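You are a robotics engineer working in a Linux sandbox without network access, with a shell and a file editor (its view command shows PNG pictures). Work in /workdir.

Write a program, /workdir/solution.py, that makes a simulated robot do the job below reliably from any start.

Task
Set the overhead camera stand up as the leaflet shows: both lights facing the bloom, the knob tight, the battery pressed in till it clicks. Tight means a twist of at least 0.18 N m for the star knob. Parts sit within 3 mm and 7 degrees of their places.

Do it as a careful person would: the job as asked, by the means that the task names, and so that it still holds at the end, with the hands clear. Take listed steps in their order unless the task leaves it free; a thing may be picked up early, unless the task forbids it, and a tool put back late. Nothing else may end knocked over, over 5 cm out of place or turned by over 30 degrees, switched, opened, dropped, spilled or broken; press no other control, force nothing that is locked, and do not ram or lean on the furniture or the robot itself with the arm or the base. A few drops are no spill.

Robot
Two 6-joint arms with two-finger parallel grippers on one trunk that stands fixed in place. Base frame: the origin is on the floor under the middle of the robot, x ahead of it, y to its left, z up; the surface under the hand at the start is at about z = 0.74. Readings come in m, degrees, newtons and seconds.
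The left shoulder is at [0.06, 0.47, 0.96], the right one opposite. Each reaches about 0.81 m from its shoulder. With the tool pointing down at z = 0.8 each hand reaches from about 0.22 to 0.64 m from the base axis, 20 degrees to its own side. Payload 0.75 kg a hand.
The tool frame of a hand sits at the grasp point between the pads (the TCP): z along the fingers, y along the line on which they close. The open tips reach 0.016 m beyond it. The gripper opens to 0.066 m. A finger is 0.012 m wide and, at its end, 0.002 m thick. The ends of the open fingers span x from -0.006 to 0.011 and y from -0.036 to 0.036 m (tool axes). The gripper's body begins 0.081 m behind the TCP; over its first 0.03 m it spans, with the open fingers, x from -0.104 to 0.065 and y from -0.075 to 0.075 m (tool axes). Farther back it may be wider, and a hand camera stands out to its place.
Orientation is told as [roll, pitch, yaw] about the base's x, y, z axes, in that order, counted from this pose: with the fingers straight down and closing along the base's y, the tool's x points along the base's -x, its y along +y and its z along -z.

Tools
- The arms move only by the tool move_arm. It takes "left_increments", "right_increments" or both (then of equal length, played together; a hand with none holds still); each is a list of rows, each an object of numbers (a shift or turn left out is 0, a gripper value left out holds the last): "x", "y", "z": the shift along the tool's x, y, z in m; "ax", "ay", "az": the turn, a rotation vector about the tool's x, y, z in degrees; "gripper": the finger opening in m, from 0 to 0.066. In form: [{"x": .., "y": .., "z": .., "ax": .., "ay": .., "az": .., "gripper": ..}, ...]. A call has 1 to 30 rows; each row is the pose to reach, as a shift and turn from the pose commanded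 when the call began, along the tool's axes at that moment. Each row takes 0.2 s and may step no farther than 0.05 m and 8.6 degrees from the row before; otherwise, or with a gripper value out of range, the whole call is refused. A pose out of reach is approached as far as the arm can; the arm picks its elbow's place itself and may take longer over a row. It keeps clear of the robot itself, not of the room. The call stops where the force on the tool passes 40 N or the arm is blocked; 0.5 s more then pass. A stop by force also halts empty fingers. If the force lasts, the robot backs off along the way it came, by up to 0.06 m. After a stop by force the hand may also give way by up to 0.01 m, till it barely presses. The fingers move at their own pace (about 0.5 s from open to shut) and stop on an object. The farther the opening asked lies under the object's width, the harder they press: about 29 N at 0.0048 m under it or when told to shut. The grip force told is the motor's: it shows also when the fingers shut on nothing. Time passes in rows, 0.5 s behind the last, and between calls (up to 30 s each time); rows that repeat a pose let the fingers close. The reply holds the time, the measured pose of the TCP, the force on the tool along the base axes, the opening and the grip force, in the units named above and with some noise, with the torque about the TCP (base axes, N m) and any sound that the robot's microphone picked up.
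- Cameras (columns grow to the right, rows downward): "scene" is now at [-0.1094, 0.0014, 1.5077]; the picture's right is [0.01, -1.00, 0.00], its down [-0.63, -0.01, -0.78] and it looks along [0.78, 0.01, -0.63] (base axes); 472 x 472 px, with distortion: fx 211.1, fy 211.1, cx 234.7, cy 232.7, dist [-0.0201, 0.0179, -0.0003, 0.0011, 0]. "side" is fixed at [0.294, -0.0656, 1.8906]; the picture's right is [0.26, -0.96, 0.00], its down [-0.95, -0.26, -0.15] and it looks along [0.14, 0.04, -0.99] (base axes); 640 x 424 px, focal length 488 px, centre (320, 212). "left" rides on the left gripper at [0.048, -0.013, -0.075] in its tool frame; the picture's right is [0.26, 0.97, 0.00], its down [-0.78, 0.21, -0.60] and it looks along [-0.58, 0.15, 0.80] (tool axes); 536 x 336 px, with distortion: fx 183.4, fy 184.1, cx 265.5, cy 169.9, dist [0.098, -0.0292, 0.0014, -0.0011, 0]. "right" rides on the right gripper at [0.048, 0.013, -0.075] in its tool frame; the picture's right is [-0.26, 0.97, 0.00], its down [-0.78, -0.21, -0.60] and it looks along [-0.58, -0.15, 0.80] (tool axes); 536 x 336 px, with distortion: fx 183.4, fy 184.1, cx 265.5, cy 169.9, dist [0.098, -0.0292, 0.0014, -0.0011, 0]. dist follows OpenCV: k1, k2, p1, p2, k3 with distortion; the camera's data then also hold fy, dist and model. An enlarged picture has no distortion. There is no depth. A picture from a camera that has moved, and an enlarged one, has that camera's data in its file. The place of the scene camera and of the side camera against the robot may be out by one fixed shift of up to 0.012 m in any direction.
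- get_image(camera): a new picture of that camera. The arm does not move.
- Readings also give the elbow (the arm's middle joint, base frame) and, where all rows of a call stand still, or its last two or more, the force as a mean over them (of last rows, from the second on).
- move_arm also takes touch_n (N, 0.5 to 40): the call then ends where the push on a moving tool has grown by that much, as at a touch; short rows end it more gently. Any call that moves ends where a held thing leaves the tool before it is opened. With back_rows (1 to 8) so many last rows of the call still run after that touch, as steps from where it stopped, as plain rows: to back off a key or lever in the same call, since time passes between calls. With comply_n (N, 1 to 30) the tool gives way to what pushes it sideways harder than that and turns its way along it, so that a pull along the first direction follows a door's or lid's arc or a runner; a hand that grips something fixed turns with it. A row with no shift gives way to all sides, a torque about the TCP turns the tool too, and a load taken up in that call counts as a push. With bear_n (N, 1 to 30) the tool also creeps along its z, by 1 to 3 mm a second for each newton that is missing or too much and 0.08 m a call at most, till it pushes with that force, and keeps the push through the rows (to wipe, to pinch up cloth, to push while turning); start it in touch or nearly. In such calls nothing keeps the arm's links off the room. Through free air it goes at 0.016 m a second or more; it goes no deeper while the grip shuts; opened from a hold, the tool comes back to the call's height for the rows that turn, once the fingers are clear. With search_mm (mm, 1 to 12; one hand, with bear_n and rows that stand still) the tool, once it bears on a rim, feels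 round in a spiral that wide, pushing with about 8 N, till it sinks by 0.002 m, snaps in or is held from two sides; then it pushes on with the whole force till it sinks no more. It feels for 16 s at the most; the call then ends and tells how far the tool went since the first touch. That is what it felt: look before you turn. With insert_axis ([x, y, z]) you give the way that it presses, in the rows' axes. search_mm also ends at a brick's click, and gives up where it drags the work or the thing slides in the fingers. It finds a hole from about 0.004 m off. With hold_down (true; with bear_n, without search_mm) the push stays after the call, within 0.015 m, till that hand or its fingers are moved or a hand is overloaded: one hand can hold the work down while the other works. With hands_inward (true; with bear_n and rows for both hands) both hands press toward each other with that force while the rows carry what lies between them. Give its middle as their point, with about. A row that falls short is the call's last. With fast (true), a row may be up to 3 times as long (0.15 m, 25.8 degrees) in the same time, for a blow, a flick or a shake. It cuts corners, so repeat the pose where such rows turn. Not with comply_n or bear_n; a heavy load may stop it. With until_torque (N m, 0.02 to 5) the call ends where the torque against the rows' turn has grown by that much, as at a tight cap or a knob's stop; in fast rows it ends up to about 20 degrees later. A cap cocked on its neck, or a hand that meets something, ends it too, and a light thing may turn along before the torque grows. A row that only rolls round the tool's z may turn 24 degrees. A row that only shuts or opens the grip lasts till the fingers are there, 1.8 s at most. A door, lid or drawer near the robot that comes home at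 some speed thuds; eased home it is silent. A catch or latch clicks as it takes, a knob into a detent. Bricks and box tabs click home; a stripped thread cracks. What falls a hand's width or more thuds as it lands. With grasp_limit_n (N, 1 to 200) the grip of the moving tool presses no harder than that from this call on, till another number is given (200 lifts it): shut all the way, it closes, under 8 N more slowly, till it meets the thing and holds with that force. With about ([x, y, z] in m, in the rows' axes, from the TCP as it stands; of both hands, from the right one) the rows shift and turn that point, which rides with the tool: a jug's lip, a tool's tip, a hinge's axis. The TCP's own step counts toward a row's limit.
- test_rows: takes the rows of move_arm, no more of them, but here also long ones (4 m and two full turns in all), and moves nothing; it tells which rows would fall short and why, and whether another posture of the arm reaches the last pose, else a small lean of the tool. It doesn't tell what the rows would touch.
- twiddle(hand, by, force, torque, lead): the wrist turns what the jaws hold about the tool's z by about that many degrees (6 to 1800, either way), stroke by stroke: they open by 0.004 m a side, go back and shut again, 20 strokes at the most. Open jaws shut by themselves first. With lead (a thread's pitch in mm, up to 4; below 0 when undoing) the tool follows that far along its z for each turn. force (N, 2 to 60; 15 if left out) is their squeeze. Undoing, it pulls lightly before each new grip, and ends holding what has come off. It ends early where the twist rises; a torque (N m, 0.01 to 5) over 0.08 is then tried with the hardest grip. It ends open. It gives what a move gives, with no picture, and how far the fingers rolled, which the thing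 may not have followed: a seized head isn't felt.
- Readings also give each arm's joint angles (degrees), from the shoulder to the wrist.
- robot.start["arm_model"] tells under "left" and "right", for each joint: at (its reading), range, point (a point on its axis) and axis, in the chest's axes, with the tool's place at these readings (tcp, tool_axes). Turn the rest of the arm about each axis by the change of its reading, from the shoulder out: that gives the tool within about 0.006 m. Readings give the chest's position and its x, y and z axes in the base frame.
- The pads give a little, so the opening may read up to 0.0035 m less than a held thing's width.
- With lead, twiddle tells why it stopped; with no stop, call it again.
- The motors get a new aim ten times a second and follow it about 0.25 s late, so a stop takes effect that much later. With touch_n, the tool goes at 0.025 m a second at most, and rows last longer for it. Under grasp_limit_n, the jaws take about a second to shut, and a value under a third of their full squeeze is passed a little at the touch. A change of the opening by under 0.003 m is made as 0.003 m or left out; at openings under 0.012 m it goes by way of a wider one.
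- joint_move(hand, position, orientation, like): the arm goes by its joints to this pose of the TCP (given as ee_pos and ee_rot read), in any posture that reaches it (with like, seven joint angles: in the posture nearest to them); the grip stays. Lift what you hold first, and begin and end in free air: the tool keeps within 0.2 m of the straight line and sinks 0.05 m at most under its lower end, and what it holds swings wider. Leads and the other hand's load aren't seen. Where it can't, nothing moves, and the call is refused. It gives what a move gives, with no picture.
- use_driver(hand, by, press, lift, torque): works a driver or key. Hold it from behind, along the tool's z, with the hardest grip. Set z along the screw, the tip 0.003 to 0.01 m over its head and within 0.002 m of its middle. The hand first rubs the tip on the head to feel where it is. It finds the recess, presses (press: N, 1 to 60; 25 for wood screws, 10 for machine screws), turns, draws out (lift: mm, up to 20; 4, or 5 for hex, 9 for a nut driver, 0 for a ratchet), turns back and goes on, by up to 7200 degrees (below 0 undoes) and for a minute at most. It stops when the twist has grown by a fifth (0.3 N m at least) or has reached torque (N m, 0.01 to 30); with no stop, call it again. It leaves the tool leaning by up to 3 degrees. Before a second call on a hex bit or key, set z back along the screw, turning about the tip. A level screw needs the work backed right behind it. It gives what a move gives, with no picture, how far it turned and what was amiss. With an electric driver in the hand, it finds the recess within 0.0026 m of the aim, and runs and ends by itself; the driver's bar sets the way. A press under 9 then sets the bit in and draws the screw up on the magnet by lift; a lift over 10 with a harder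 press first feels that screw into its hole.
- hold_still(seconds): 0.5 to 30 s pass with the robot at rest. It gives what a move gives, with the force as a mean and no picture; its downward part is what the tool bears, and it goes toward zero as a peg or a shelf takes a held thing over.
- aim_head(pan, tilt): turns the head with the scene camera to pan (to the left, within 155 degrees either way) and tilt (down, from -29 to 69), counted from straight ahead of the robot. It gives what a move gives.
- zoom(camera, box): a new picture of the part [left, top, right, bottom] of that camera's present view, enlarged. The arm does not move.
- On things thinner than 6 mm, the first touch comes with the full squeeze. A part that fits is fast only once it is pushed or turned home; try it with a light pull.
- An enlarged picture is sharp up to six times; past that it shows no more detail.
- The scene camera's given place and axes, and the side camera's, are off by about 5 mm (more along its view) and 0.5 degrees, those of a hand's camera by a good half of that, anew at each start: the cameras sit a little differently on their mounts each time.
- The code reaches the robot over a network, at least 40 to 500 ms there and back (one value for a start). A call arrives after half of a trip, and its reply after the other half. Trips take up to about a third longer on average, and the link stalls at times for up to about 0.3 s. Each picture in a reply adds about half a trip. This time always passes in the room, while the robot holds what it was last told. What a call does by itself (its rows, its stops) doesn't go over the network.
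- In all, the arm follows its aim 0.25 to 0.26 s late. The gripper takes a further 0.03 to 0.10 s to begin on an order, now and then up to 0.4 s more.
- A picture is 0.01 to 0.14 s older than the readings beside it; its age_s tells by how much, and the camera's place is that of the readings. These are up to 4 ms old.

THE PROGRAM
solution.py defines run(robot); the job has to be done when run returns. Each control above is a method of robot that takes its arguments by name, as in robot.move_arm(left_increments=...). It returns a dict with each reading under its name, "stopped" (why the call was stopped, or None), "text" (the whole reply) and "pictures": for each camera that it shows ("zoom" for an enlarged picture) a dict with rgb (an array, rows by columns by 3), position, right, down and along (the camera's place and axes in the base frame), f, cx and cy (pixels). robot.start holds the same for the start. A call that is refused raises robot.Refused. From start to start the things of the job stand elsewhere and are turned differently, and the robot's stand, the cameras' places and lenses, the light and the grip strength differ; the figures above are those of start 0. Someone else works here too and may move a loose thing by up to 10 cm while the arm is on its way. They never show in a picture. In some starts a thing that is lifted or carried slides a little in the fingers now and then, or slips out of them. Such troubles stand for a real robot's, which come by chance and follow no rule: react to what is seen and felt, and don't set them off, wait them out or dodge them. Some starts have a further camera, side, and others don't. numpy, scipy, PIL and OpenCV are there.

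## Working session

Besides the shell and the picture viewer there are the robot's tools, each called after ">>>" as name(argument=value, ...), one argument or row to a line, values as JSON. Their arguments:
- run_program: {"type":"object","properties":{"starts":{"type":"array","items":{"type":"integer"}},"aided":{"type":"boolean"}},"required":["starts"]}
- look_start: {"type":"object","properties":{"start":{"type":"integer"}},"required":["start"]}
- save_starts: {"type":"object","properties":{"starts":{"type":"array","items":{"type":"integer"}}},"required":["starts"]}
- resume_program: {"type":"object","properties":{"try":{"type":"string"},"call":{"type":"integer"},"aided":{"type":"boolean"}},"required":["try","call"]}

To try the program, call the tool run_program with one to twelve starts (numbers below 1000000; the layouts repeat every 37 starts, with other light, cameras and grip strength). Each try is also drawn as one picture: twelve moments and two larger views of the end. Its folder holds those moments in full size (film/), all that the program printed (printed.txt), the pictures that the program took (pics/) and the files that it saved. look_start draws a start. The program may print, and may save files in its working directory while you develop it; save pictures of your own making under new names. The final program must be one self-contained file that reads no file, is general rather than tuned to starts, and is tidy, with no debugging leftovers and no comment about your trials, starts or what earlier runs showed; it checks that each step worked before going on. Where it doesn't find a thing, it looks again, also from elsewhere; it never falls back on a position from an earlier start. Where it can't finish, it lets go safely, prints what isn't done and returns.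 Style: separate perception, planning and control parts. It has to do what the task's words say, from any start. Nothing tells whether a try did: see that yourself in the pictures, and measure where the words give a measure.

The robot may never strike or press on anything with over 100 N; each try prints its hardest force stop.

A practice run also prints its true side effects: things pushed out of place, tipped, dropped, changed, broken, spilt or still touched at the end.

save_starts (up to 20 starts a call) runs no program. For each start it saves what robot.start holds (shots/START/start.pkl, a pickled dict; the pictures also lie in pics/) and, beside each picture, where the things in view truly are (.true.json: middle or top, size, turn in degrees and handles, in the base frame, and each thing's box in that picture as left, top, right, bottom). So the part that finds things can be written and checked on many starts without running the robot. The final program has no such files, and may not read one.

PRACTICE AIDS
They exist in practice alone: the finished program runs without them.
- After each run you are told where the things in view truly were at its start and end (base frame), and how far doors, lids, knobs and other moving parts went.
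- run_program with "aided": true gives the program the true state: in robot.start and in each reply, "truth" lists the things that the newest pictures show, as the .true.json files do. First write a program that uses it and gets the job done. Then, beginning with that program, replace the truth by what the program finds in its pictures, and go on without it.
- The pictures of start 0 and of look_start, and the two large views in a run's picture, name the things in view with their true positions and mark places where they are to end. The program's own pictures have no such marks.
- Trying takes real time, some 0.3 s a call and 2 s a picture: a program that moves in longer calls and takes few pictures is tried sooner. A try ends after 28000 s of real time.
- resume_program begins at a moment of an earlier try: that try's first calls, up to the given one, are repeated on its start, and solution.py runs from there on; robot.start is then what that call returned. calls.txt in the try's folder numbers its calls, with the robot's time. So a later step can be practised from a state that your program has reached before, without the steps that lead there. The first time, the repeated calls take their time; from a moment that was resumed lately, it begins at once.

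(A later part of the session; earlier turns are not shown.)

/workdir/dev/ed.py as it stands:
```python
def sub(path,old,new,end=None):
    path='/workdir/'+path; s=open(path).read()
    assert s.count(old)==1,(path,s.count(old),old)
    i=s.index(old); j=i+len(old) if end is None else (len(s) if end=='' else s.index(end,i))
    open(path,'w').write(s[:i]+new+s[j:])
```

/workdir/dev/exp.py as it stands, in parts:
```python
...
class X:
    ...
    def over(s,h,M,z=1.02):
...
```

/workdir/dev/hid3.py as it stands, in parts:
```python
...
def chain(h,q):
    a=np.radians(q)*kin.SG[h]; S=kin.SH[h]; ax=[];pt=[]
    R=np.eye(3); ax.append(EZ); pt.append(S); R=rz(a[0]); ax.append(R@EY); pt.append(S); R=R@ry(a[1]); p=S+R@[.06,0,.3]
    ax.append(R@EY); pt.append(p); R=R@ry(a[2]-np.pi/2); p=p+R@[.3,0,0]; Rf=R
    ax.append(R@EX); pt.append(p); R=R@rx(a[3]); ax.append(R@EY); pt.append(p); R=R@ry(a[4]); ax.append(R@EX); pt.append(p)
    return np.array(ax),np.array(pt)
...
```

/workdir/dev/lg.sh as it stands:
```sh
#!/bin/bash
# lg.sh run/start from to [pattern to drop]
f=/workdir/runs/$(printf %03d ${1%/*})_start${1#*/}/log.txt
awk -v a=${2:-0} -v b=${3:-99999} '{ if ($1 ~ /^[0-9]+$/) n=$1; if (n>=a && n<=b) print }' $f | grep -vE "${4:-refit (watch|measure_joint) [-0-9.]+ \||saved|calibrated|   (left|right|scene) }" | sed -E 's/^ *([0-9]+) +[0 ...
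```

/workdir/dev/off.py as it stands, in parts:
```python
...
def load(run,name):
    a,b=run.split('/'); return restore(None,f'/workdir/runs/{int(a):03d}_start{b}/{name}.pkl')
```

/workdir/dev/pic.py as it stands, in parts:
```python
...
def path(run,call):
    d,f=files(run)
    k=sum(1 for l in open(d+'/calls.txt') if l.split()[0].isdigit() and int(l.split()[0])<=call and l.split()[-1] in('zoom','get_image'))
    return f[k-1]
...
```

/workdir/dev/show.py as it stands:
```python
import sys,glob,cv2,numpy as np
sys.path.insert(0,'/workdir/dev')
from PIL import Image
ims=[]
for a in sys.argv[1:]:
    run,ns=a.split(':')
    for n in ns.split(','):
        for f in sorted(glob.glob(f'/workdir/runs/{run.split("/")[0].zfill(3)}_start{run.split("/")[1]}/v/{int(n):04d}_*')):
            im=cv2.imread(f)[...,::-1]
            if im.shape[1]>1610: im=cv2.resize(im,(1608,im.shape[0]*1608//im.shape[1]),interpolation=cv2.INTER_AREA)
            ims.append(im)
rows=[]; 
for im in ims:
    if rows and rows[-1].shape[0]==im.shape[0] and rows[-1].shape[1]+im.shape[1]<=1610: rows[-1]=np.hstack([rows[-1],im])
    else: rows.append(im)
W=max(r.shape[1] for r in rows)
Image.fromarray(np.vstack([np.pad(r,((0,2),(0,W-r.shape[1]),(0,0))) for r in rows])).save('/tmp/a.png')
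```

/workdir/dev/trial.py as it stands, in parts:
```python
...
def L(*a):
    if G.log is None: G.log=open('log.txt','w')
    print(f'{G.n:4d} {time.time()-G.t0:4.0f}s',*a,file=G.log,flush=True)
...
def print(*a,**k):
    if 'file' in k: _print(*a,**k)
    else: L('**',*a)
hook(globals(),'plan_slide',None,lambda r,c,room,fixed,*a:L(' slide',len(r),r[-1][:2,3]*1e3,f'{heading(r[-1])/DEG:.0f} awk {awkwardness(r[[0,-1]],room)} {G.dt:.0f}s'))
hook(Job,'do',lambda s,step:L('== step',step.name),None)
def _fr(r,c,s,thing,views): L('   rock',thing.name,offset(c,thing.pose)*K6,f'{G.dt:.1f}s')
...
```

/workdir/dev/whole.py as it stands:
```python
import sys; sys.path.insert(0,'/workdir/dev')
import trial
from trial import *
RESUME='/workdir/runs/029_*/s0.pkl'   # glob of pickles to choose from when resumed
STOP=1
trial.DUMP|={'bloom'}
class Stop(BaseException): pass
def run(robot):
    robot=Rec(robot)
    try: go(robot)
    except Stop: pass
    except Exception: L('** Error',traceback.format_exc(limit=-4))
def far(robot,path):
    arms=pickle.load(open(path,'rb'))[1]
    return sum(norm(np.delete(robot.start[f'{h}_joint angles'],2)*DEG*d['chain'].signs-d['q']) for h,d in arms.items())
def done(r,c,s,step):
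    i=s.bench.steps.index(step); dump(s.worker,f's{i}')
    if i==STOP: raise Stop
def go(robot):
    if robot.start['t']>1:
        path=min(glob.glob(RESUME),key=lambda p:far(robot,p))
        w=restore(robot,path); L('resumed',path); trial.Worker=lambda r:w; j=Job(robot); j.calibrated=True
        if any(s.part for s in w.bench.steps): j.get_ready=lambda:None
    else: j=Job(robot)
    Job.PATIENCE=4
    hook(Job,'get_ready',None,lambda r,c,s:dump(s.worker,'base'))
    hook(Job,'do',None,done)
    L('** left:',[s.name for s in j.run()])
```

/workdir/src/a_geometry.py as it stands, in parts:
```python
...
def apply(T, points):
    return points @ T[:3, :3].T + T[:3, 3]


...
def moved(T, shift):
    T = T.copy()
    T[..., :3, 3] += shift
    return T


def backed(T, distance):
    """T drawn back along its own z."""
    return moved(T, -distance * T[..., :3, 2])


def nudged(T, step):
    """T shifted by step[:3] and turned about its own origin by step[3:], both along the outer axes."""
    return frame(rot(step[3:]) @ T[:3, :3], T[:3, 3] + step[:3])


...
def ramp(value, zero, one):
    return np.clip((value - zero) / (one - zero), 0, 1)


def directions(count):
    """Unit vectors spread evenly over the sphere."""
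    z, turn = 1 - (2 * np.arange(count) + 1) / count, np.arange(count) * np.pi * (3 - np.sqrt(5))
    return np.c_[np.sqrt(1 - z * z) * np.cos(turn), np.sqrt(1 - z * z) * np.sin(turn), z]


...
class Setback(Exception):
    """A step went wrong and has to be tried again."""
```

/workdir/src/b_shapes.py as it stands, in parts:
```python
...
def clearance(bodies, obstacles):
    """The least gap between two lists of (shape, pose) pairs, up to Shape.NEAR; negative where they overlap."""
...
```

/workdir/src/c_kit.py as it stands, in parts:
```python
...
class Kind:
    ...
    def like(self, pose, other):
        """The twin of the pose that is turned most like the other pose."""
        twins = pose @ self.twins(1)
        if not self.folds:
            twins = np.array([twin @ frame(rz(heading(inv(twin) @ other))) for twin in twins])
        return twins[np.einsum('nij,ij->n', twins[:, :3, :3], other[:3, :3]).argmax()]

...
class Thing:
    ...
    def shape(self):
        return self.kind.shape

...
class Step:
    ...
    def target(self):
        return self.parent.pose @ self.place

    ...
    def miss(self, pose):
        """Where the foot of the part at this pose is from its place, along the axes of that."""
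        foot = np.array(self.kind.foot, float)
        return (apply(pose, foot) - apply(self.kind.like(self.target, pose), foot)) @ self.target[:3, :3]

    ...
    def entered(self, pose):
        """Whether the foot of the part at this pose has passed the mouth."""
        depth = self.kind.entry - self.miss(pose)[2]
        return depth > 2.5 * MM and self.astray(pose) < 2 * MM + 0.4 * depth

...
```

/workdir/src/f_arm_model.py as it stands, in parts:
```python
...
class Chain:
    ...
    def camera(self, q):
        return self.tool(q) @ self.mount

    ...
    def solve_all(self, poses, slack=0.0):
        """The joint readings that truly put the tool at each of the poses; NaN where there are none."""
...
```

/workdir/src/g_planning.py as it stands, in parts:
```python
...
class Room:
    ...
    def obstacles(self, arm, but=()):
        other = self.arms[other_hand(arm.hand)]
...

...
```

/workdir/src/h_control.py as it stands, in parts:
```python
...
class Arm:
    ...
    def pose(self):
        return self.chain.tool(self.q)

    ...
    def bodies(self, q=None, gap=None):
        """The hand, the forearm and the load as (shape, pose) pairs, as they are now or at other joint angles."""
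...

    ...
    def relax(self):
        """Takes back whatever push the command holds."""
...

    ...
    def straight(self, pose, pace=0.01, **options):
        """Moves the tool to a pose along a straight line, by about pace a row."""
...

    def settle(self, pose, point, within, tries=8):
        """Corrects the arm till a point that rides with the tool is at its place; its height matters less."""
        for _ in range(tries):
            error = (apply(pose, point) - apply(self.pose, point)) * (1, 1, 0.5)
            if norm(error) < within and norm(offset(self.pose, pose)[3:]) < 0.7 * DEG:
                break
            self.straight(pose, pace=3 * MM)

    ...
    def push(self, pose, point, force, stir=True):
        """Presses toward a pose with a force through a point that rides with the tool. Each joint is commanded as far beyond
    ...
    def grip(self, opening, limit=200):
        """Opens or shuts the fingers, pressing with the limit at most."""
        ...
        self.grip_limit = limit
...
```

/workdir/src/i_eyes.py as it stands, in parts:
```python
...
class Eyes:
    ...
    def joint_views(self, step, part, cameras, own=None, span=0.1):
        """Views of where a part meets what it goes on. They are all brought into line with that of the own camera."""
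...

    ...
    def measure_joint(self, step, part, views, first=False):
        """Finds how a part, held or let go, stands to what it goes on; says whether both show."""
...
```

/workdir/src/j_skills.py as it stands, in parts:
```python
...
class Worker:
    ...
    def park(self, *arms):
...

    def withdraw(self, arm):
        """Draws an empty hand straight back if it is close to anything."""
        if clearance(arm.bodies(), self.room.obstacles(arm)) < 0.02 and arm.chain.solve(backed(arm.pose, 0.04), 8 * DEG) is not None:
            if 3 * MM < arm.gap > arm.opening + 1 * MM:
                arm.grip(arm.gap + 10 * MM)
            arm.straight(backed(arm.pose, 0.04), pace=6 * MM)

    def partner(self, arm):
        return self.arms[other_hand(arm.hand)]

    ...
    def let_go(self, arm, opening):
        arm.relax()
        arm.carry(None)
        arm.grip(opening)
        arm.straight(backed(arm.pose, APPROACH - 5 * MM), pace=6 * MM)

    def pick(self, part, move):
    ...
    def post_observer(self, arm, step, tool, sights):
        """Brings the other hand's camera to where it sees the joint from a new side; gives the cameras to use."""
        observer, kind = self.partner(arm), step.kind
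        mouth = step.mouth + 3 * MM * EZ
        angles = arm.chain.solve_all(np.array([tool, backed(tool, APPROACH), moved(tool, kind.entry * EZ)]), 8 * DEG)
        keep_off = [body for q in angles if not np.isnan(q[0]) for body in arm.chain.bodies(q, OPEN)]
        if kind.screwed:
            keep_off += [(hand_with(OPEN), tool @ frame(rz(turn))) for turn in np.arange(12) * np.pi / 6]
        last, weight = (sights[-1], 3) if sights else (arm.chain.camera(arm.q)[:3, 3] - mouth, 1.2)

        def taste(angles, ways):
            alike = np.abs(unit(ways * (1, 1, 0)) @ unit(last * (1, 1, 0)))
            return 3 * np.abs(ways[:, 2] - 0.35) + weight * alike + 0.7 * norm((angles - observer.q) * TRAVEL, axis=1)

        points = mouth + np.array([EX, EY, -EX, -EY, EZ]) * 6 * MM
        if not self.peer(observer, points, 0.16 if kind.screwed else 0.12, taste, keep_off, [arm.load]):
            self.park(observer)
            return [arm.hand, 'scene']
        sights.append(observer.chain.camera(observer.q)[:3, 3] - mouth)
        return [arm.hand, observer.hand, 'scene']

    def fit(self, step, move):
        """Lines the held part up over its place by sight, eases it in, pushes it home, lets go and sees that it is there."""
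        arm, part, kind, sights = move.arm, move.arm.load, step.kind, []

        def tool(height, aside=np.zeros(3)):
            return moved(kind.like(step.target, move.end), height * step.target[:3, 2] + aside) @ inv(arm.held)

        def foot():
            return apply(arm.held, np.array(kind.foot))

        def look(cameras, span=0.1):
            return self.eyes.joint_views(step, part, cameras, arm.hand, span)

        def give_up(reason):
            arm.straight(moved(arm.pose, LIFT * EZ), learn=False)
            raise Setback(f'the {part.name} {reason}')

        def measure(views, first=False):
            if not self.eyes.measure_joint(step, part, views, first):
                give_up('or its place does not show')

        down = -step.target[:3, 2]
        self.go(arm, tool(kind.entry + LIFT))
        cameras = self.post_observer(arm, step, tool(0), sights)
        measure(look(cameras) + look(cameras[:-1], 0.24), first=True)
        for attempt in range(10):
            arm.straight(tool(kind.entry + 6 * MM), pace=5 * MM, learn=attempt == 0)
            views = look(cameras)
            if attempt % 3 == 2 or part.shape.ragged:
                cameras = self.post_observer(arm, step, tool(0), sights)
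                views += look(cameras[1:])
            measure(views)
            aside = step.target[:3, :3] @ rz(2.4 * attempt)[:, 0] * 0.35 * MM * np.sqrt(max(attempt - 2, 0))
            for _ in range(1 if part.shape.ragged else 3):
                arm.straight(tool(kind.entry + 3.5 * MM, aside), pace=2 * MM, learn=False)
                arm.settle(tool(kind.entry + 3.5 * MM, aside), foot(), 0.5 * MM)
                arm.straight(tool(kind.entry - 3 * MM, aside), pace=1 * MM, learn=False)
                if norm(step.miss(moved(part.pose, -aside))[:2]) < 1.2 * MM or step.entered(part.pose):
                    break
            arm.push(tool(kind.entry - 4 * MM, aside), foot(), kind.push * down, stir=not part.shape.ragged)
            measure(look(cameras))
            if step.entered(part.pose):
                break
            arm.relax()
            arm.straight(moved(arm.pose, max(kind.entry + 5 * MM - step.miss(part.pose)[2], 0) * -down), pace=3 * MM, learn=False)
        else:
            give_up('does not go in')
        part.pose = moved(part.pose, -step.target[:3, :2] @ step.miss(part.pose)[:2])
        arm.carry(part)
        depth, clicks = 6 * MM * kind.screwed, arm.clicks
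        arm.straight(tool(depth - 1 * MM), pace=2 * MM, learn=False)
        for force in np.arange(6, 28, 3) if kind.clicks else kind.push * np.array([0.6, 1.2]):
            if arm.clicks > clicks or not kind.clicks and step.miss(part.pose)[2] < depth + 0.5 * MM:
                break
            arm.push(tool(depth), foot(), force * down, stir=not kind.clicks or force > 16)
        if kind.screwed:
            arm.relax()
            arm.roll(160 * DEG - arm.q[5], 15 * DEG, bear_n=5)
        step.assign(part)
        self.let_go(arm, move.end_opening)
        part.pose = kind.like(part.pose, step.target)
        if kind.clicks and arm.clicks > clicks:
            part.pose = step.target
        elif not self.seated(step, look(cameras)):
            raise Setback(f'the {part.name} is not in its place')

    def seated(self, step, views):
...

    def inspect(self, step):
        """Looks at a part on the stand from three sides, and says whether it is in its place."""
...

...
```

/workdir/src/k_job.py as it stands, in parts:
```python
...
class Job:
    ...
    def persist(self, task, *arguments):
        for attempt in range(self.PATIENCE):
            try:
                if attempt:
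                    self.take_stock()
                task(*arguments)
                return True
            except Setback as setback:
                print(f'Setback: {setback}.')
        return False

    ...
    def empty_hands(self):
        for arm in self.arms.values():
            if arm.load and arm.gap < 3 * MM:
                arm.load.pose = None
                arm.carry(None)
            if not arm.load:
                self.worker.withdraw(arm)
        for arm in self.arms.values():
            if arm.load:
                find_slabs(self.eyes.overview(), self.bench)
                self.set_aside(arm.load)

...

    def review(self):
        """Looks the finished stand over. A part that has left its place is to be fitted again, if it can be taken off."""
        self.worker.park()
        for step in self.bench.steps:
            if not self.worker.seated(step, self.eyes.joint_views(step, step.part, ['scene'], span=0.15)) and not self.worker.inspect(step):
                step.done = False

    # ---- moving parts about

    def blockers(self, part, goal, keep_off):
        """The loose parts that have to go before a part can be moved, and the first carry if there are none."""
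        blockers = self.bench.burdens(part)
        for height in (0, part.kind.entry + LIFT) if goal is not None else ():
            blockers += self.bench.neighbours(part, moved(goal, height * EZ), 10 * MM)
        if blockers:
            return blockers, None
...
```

```bash
cd /workdir && ls runs | tail -4; for d in $(ls runs | tail -3); do echo $d; dev/lg.sh $(echo $d | sed -E 's/^0*([0-9]+)_start/\1\//') 0 9999 'saved|refit (watch|measure_joint)|find|plan'; done
```

```text
029_start5
030_start1
031_start5
032_start22
030_start1
288 resumed /workdir/runs/029_start1/s0.pkl
288 == step bloom
304 hold bloom gap 43.5/44 [-1.5 0.4 -1.6 0.1 0.2 -0.3]
307 refit measure_load 1.27 | bloom s0.91 n129 d[0.9 -0.1 1.0 -0.3 -0.8 -0.] [err [2.3 -3.1 3.3] tilt 1/1]
315 joint bloom [-0.9 -0.7 35.3] [-1.8 -1.4 -0.] entry 13 gap 43.5 [err [1.4 -3.4 2.1] tilt 2/1]
322 joint bloom [-3.3 2.5 17.1] [3.6 1.4 0.] entry 13 gap 43.5 [err [0.7 -3.1 0.8] tilt 4/3]
332 joint bloom [-2.7 -0.5 13.5] [-1.0 1.6 0.] entry 13 gap 43.5 [err [1.7 -2.9 1.] tilt 1/1]
341 joint bloom [-4.9 3.0 15.3] [1.2 1.2 0.] entry 13 gap 43.5 [err [1.1 -2.8 0.6] tilt 2/0]
351 joint bloom [-0.3 1.1 7.4] [0.9 -3.3 -0.] entry 13 gap 43.2 [err [1.8 -3.0 0.9] tilt 4/4]
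359 joint bloom [0.1 -0.4 1.3] [0.0 0.1 0.] entry 13 gap 0.0 [err [1.2 -3.7 2.] tilt 0/0]
031_start5
183 resumed /workdir/runs/029_start5/s0.pkl
183 == step bloom
202 hold bloom gap 44.1/44 [5.0 -2.3 2.4 -0.0 -0.9 -0.1]
205 refit measure_load 1.23 | bloom s0.86 n141 d[-0.2 -0.9 -1.8 4.1 -0.3 0.1] [err [1.4 3.4 3.6] tilt 3/10]
212 stalk turned 9
212 joint bloom [-0.3 -8.0 35.1] [-14.4 8.2 -0.1] entry 13 gap 44.4 [err [1.3 0.1 1.5] tilt 16/9]
220 joint bloom [-2.3 5.8 18.2] [7.4 -1.3 0.] entry 13 gap 44.1 [err [1.2 1.5 1.9] tilt 8/8]
234 joint bloom [2.2 -1.0 5.2] [-6.8 -4.7 -0.] entry 13 gap 43.7 [err [1.9 0.5 2.1] tilt 8/5]
238 ** Setback: the left hand cannot reach its goal.
257 survey front 0.254 wall -0.74 base [383.8 -4.7] -23 [] colu0.6 2s
257 == step bloom
264 joint bloom [-0.9 0.8 1.5] [2.7 0.4 0.] entry 13 gap 0.0 [err [-0.0 1.7 1.6] tilt 3/0]
264 ** inspect bloom True
032_start22
170 resumed /workdir/runs/029_start22/s0.pkl
170 == step bloom
188 hold bloom gap 44.2/44 [-0.4 -0.2 -0.4 0.2 0.0 -0.1]
191 refit measure_load 1.09 | bloom s0.95 n111 d[-0.6 0.2 -0.4 1.3 -1.2 -0.4] [err [-1.8 -0.4 3.9] tilt 3/0]
199 joint bloom [-2.0 -5.7 37.] [-4.7 3.0 -0.] entry 13 gap 44.2 [err [-1.7 -2.1 2.1] tilt 5/4]
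207 joint bloom [-2.6 5.3 18.1] [7.7 -1.1 0.] entry 13 gap 44.2 [err [-1.0 -0.6 2.] tilt 8/8]
221 joint bloom [1.5 -1.1 7.3] [-5.0 -4.0 -0.] entry 13 gap 44.2 [err [-1.5 -0.5 2.4] tilt 6/3]
229 joint bloom [0.8 -0.9 1.3] [-1.2 -0.8 -0.] entry 13 gap 0.0 [err [-1.2 -0.4 2.7] tilt 1/0]
```

```bash
cd /workdir && sed -n 1,110p src/f_arm_model.py; awk '$1>=20 && $1<=66' runs/030_start1/moves.txt | head -5;  awk '$1>=315 && $1<=352' runs/030_start1/moves.txt | cut -c1-150
```

```text
# ======================================================================================================================
# The robot's model: kinematics and calibration
# ======================================================================================================================

HANDS = ('left', 'right')
DOWNWARD = np.diag([-1.0, 1.0, -1.0])
OPEN = 0.066
FINGERTIP = np.array([3, 0, 16]) * MM
UPPER_ARM = Shape(25).lofted([(40, (-35, 35), (-50, 50)), (330, (-35, 90), (-50, 50))]).finish(60)
FOREARM = Shape(25).lofted([(-32, (-35, 270), (-42, 42)), (38, (-35, 270), (-42, 42))]).finish(60)


def other_hand(hand):
    return HANDS[1 - HANDS.index(hand)]


@functools.lru_cache
def hand_shape(gap_mm, fingers_only=False):
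    """The gripper in the tool's frame, with some room to spare around everything but the fingers."""
    shape = Shape(4)
    for side in (-1, 1):
        sections = ((16, (-3, 9), (0, 2)), (-40, (-23, 22), (6.5, 24)), (-57, (-29, 27), (8.5, 27)), (-72, (-24, 18), (8.5, 27)))
        shape.lofted([(z, xs, side * (np.array(ys) + gap_mm / 2)) for z, xs, ys in sections])
    if not fingers_only:
        shape.spacing = 10 * MM
        shape.lofted([(z, (-36, 29), (-79, 79)) for z in (-68, -104)])
        shape.lofted([(z, (-40, 36), (-36, 36)) for z in (-104, -225)])
        shape.lofted([(z, xs, (-27, 27)) for z, xs in ((-63, (48, 54)), (-77, (25, 69)), (-92, (25, 56)))])
        shape.lofted([(z, xs, (-25, 25)) for z, xs in ((-88, (-101, -95)), (-108, (-108, -36)), (-124, (-113, -36)),
                                                       (-140, (-80, -36)))])
    return shape.finish(120)


def hand_with(gap, fingers_only=False):
    return hand_shape(int(round(np.clip(gap, 0, OPEN) / MM)), fingers_only)


class Chain:
    """One arm's kinematics. Joint angles are radians about z, y, y, x, y, x; the wrist is always kept bent one way."""

    UPPER, LOWER, HAND = np.array([0.06, 0, 0.3]), 0.3, 0.2
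    TOOL_AXES = np.array([[0.0, 0, 1], [0, 1, 0], [-1, 0, 0]])
    LOW = np.array([-165, -95, 22, -168, 14, -168]) * DEG
    HIGH = np.array([165, 66, 145, 168, 120, 168]) * DEG

    def __init__(self, start, hand):
        model, chest = start['arm_model'][hand], np.array(start['chest position'])
        self.shoulder = chest + model['point'][1]
        self.signs = np.array([-1, 1, 1, -1, 1, -1]) if model['axis'][0][2] < 0 else np.ones(6)
        tool = frame(Rotation.from_matrix(np.array(model['tool_axes']).T).as_matrix(), chest + model['tcp'])
        self.told_mount = inv(tool) @ View.of(start['pictures'][hand]).pose
        self.adjust(np.zeros(17))

    def adjust(self, errors):
        """Takes on six joint offsets, a nudge of the camera on its mount, and a shift and tilt of the whole arm."""
        self.offsets = errors[:6].copy()
        self.mount = self.told_mount @ nudged(np.eye(4), errors[6:12])
        self.stand = frame(rot([*errors[15:17], 0]), self.shoulder + errors[12:15]) @ frame(p=-self.shoulder)

    def links(self, q):
        """The elbow, the wrist, the forearm's axes and the tool's pose at the given angles."""
        upper = rz(q[0]) @ ry(q[1])
        elbow = self.shoulder + upper @ self.UPPER
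        fore = upper @ ry(q[2] - np.pi / 2) @ rx(q[3])
        wrist = elbow + self.LOWER * fore[:, 0]
        hand = fore @ ry(q[4]) @ rx(q[5])
        return elbow, wrist, fore, frame(hand @ self.TOOL_AXES, wrist + self.HAND * hand[:, 0])

    def told(self, q):
        """The tool's pose as the robot reckons it."""
        return self.links(q)[3]

    def tool(self, q):
        """The tool's true pose."""
        return self.stand @ self.links(q + self.offsets)[3]

    def camera(self, q):
        return self.tool(q) @ self.mount

    def jacobian(self, q):
        elbow, wrist, fore, tool = self.links(q)
        side = rz(q[0])[:, 1]
        axes = np.array([EZ, side, side, fore[:, 0], fore[:, 1], tool[:3, 2]])
        points = np.array([self.shoulder, self.shoulder, elbow, wrist, wrist, wrist])
        return np.vstack([np.cross(axes, tool[:3, 3] - points).T, axes.T])

    def solve_all(self, poses, slack=0.0):
        """The joint readings that truly put the tool at each of the poses; NaN where there are none."""
        poses = inv(self.stand) @ poses
        x, y, z = (poses[:, :3, 3] - self.HAND * poses[:, :3, 2] - self.shoulder).T
        upper, distance = norm(self.UPPER), np.sqrt(x * x + y * y + z * z)
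        bend = (upper ** 2 + self.LOWER ** 2 - distance ** 2) / (2 * upper * self.LOWER)
        lift = (upper ** 2 + distance ** 2 - self.LOWER ** 2) / (2 * upper * distance)
        crook = np.arctan2(self.UPPER[0], self.UPPER[2])
        waist = np.arctan2(y, x)
        shoulder = np.arctan2(np.hypot(x, y), z) - np.arccos(np.clip(lift, -1, 1)) - crook
        elbow = np.pi - np.arccos(np.clip(bend, -1, 1)) + crook
        slope = shoulder + elbow - np.pi / 2
        ahead = np.stack([np.cos(waist) * np.cos(slope), np.sin(waist) * np.cos(slope), -np.sin(slope)], 1)
        side = np.stack([-np.sin(waist), np.cos(waist), 0 * waist], 1)
        W = np.stack([ahead, side, np.cross(ahead, side)], 1) @ poses[:, :3, :3] @ self.TOOL_AXES.T
        q = np.stack([waist, shoulder, elbow, np.arctan2(W[:, 1, 0], -W[:, 2, 0]), np.arccos(np.clip(W[:, 0, 0], -1, 1)),
                      np.arctan2(W[:, 0, 1], W[:, 0, 2])], 1) - self.offsets
        q[(bend <= -1) | ~self.allows(q, slack)] = np.nan
        return q

    def solve(self, pose, slack=0.0):
        q = self.solve_all(pose[None], slack)[0]
316 673.0 move_arm left 5 {} [0.3884, -0.0373, 0.8227] [-8.6, 14.4, -0.6] [-0.18, -0.14, -0.06] 0.0435 10.8
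320 676.5 move_arm right 4 {} [0.4162, -0.131, 0.8462] [-5.5, -3.4, 2.6] [-0.03, -0.05, -0.05] 0.0659 0.1
323 680.0 move_arm left 3 {} [0.3873, -0.0367, 0.8217] [6.6, -10.7, -2.9] [0.06, 0.02, 0.0] 0.0435 11.9
324 681.3 move_arm left 2 {} [0.3884, -0.0365, 0.822] [7.7, -13.9, -1.6] [0.2, 0.16, 0.07] 0.0435 11.1
325 682.5 move_arm left 2 {} [0.388, -0.0357, 0.8188] [-4.7, 7.4, 2.6] [-0.14, -0.09, -0.06] 0.0435 12.0
326 683.7 move_arm left 2 {} [0.3888, -0.036, 0.8217] [-1.1, 2.1, -4.2] [-0.18, -0.05, -0.04] 0.0435 11.3
327 684.9 move_arm left 2 {} [0.3878, -0.0366, 0.8223] [8.7, -15.2, -1.9] [0.18, 0.12, 0.06] 0.0435 11.8
328 687.5 move_arm left 9 {} [0.3874, -0.0379, 0.8182] [-6.2, 9.6, 4.4] [-0.05, 0.0, -0.03] 0.0435 11.9
329 689.4 move_arm left 5 {} [0.3879, -0.0379, 0.8181] [-0.6, 0.8, 7.5] [0.12, 0.12, 0.06] 0.0435 11.7
333 692.4 move_arm left 2 {} [0.3884, -0.0375, 0.8182] [2.1, -3.4, 0.1] [-0.25, -0.1, -0.07] 0.0435 11.2
334 693.8 move_arm left 3 {} [0.3881, -0.038, 0.8223] [-0.2, 1.5, -3.2] [-0.18, -0.16, -0.05] 0.0435 12.3
335 695.1 move_arm left 2 {} [0.3868, -0.0358, 0.8211] [-5.9, 11.1, 0.5] [-0.21, -0.02, -0.08] 0.0435 11.9
339 698.7 move_arm right 4 {} [0.4132, -0.1318, 0.8422] [1.7, 2.2, 0.1] [-0.11, -0.06, -0.13] 0.0659 0.0
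342 701.8 move_arm left 4 {} [0.3887, -0.0364, 0.8225] [5.4, -10.9, -2.5] [0.2, 0.1, 0.0] 0.0435 12.0
343 703.0 move_arm left 2 {} [0.3872, -0.0376, 0.8226] [6.1, -13.4, -2.1] [0.19, 0.04, 0.05] 0.0435 11.0
344 704.2 move_arm left 2 {} [0.3875, -0.038, 0.822] [-5.2, 8.3, 0.6] [0.12, 0.01, 0.01] 0.0435 11.6
345 705.5 move_arm left 2 {} [0.3871, -0.0368, 0.8207] [-6.1, 11.0, 0.6] [-0.13, -0.04, -0.06] 0.0435 11.5
346 706.7 move_arm left 2 {} [0.3881, -0.0374, 0.8216] [5.4, -10.1, -2.6] [0.09, 0.09, 0.09] 0.0435 11.2
347 709.1 move_arm left 8 {} [0.3879, -0.0381, 0.8183] [0.0, -1.2, 4.7] [0.23, 0.15, 0.04] 0.0435 11.4
348 710.9 move_arm left 5 {} [0.3873, -0.0376, 0.8128] [-1.9, 3.7, 2.7] [0.04, -0.06, -0.01] 0.0432 11.4
352 714.8 move_arm left 6 {} [0.3893, -0.037, 0.8058] [-6.3, 12.8, 2.4] [-0.18, -0.14, -0.05] 0.0432 12.2
```

```bash
cd /workdir && dev/lg.sh 30/1 310 352 'saved|find|plan'; python3 dev/show.py 30/1:322,332,341,351
```

```text
315 refit measure_joint 0.92 | bloom s0.83 n247 d[-0.5 -0.5 -3.0 -1.6 -1.4 0.6] | plinth s0.96 n268 d[0.1 0.6 -1.1 0.3 -0.1 0.] [err [1.4 -3.4 2.1] tilt 2/1]
315 joint bloom [-0.9 -0.7 35.3] [-1.8 -1.4 -0.] entry 13 gap 43.5 [err [1.4 -3.4 2.1] tilt 2/1]
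322 refit measure_joint 1.00 | bloom s0.80 n207 d[0.6 0.4 -0.7 3.4 1.1 0.2] | plinth s0.97 n251 d[0.0 -0.1 -0.1 -0.0 -0.0 -0.] [err [0.7 -3.1 0.8] tilt 4/3]
322 joint bloom [-3.3 2.5 17.1] [3.6 1.4 0.] entry 13 gap 43.5 [err [0.7 -3.1 0.8] tilt 4/3]
332 refit measure_joint 1.00 | bloom s0.81 n135 d[-0.5 0.1 0.4 -0.5 1.3 -0.1] | plinth s0.93 n147 d[-0.0 -0.4 -0.1 0.4 -0.4 0.] [err [1.7 -2.9 1.] tilt 1/1]
332 joint bloom [-2.7 -0.5 13.5] [-1.0 1.6 0.] entry 13 gap 43.5 [err [1.7 -2.9 1.] tilt 1/1]
341 refit measure_joint 1.00 | bloom s0.81 n202 d[-0.5 -0.1 -0.5 0.3 1.0 0.2] | plinth s0.95 n270 d[0.2 0.1 -0.1 -0.3 0.2 -0.] [err [1.1 -2.8 0.6] tilt 2/0]
341 joint bloom [-4.9 3.0 15.3] [1.2 1.2 0.] entry 13 gap 43.5 [err [1.1 -2.8 0.6] tilt 2/0]
351 refit measure_joint 0.98 | bloom s0.77 n124 d[1.0 0.3 0.3 0.5 -3.2 -0.5] | plinth s0.95 n134 d[0.1 0.1 0.2 -0.1 0.0 -0.] [err [1.8 -3.0 0.9] tilt 4/4]
351 joint bloom [-0.3 1.1 7.4] [0.9 -3.3 -0.] entry 13 gap 43.2 [err [1.8 -3.0 0.9] tilt 4/4]
```

View /tmp/a.png

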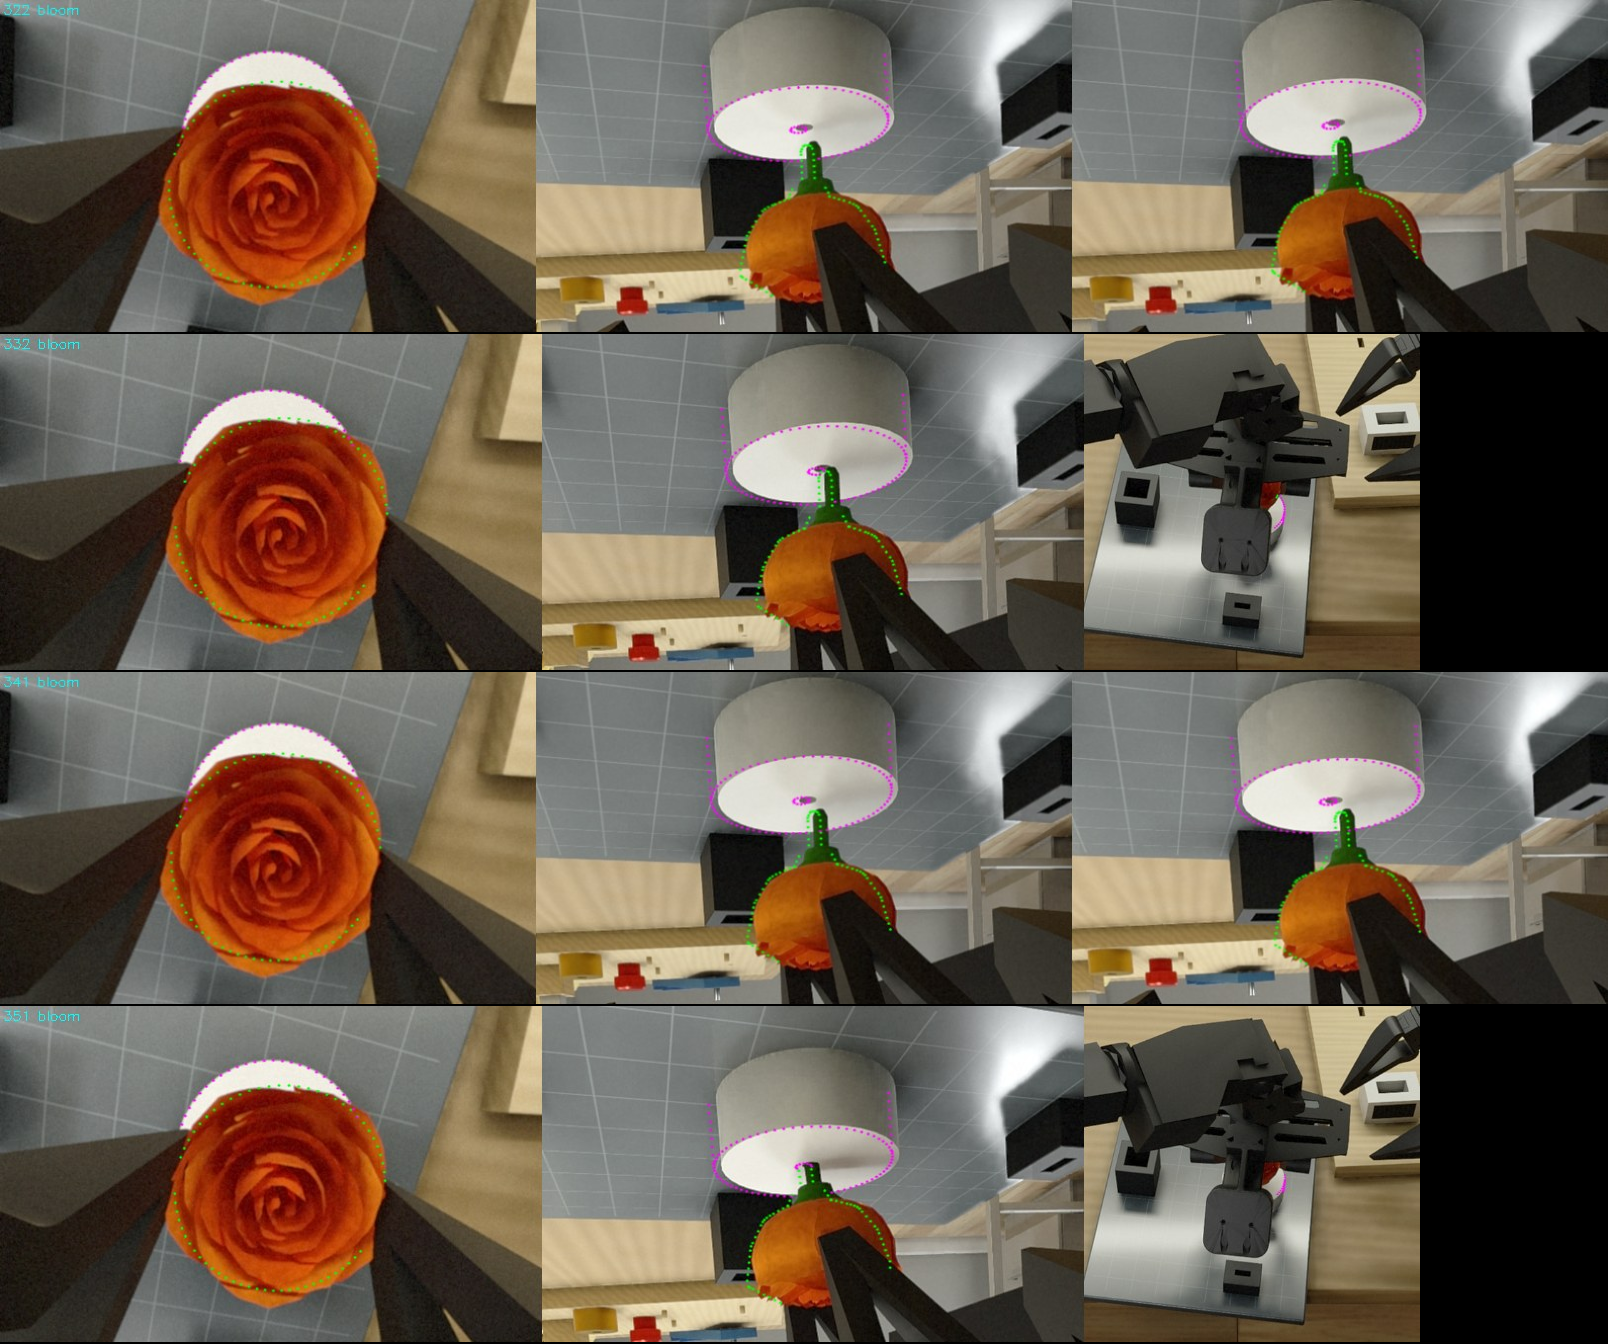

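```bash
cd /workdir && python3 - <<'E'
import sys; sys.path.insert(0,'dev')
from ed import sub
sub('src/h_control.py','''    def settle(self, pose''','''    def retreat(self, shift):
        """Shifts the tool along a straight line, leaning it as little as the joints' ranges ask."""
        leans = np.vstack([0 * EZ, *(directions(20) * lean * DEG for lean in (4, 8, 14, 22))])
        goals = np.array([nudged(self.pose, np.r_[shift, lean]) for lean in leans])
        near = np.abs(self.chain.solve_all(goals, 4 * DEG) - self.q).max(1) < 40 * DEG
        self.straight(goals[near.argmax()], pace=6 * MM, learn=False)

    def settle(self, pose''')
sub('src/j_skills.py','    def withdraw(self, arm):','''    def withdraw(self, arm):
        """Draws a hand that is close to anything straight back or, if it holds a part, straight up."""
        if clearance(arm.bodies(), self.room.obstacles(arm)) < 0.02:
            arm.relax()
            if not arm.load and 3 * MM < arm.gap > arm.opening + 1 * MM:
                arm.grip(arm.gap + 10 * MM)
            arm.retreat((arm.load.kind.entry + 15 * MM) * EZ if arm.load else -0.04 * arm.pose[:3, 2])

''','    def partner(')
sub('src/j_skills.py','''        arm.straight(backed(arm.pose, APPROACH - 5 * MM), pace=6 * MM)
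''','''        arm.retreat((5 * MM - APPROACH) * arm.pose[:3, 2])
''')
sub('src/j_skills.py','''        last, weight = (sights[-1], 3) if sights else (arm.chain.camera(arm.q)[:3, 3] - mouth, 1.2)
''','''        last = sights[-1] if sights else arm.chain.camera(arm.q)[:3, 3] - mouth
''')
sub('src/j_skills.py','''            return 3 * np.abs(ways[:, 2] - 0.35) + weight * alike + 0.7 * norm((angles - observer.q) * TRAVEL, axis=1)
''','''            alike = 6 * ramp(alike, 0.5, 1) if sights else 1.2 * alike
            return 3 * np.abs(ways[:, 2] - 0.35) + alike + 0.7 * norm((angles - observer.q) * TRAVEL, axis=1)
''')
sub('src/j_skills.py','    def fit(self, step, move):','''    def fit(self, step, move):
        """Lines the held part up over its place by sight, eases it in, pushes it home, lets go and sees that it is there."""
        arm, part, kind, sights, cameras = move.arm, move.arm.load, step.kind, [], []
        down, loose = -step.target[:3, 2], part.shape.ragged

        def tool(height, aside=np.zeros(3)):
            return moved(kind.like(step.target, move.end), height * step.target[:3, 2] + aside) @ inv(arm.held)

        def foot():
            return apply(arm.held, np.array(kind.foot))

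        def look(span=0.1):
            return self.eyes.joint_views(step, part, cameras, arm.hand, span)

        def look_anew():
            cameras[:] = self.post_observer(arm, step, tool(0), sights)
            return look()

        def measure(views, first=False):
            if not self.eyes.measure_joint(step, part, views, first):
                raise Setback(f'the {part.name} or its place does not show')

        self.go(arm, tool(kind.entry + LIFT))
        measure(look_anew() + look(0.24)[:-1] + (look_anew()[1:] if loose else []), first=True)
        for attempt in range(10):
            arm.straight(tool(kind.entry + 6 * MM), pace=5 * MM, learn=attempt == 0)
            measure(look() + (look_anew()[1:] if loose or attempt % 3 == 2 else []))
            aside = step.target[:3, :3] @ rz(2.4 * attempt)[:, 0] * 0.35 * MM * np.sqrt(max(attempt - 2, 0))
            for _ in range(3):
                arm.straight(tool(kind.entry + 3.5 * MM, aside), pace=2 * MM, learn=False)
                arm.settle(tool(kind.entry + 3.5 * MM, aside), foot(), 0.5 * MM)
                arm.straight(tool(kind.entry + (0.5 if loose else -3) * MM, aside), pace=1 * MM, learn=False)
                if norm(step.miss(moved(part.pose, -aside))[:2]) < 1.2 * MM or step.entered(part.pose):
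                    break
            if loose:
                arm.straight(tool(kind.entry - 3 * MM, aside), pace=1 * MM, learn=False)
            arm.push(tool(kind.entry - 4 * MM, aside), foot(), kind.push * down, stir=not loose)
            measure(look())
            if step.entered(part.pose):
                break
            arm.relax()
            arm.retreat(-down * max(kind.entry + 5 * MM - step.miss(part.pose)[2], 0))
        else:
            raise Setback(f'the {part.name} does not go in')
''','        part.pose = moved(part.pose, -step.target')
sub('src/j_skills.py','elif not self.seated(step, look(cameras)):','elif not self.seated(step, look()):')
sub('src/k_job.py','''            if not arm.load:
                self.worker.withdraw(arm)
''','''            self.worker.withdraw(arm)
''')
sub('src/k_job.py','''            except Setback as setback:
''','''            except (Setback, ValueError, LookupError, TypeError) as setback:
''')
sub('src/k_job.py','    def review(self):','''    def review(self):
        """Looks the finished stand over. A part that has left its place is to be fitted again."""
        self.worker.park()
        for step in self.bench.steps:
            if not (step.kind.screwed or step.kind.clicks):
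                views = self.eyes.joint_views(step, step.part, ['scene'], span=0.15)
                step.done = self.worker.seated(step, views) or self.worker.inspect(step)

''','    # ---- moving parts')
sub('dev/trial.py',"    else: L('**',*a)","    else:\n        L('**',*a)\n        if sys.exc_info()[0] not in (None,Setback): L('** Error',traceback.format_exc(limit=-3))")
E
sed -i 's/^STOP=1/STOP=None/; s/^trial.DUMP.*/trial.DUMP|=set()/' dev/whole.py; cp dev/whole.py solution.py; python3 -c "import solution"; python3 tab.py 2>/dev/null | head -3 | cut -c1-400
```

```text
base {(0.25, 0.19, 0.045)} {'centre', 'box', 'foot_top_z', 'size', 'name', 'yaw', 'tilt'}
  0:498,38,762 y106 | 1:565,109,762 y-138 | 2:484,99,762 y172 | 3:459,68,762 y28 | 4:529,-15,762 y-86 | 5:444,-32,762 y-22 | 6:554,52,762 y102 | 7:452,24,762 y-83 | 8:526,-49,762 y174 | 9:409,78,762 y176 | 10:527,-25,762 y-17 | 11:461,30,762 y-60 | 12:476,-19,762 y100 | 13:523,-87,762 y108 | 14:517,-66,762 y8 | 15:443,92,762 y155 | 16:550,86,762 y-92 | 17:567,-44,762 y-167 | 18:442,6,762 y-102 | 1
plinth {(0.056, 0.056, 0.02)} {'centre', 'box', 'foot_top_z', 'size', 'name', 'yaw', 'tilt'}
```

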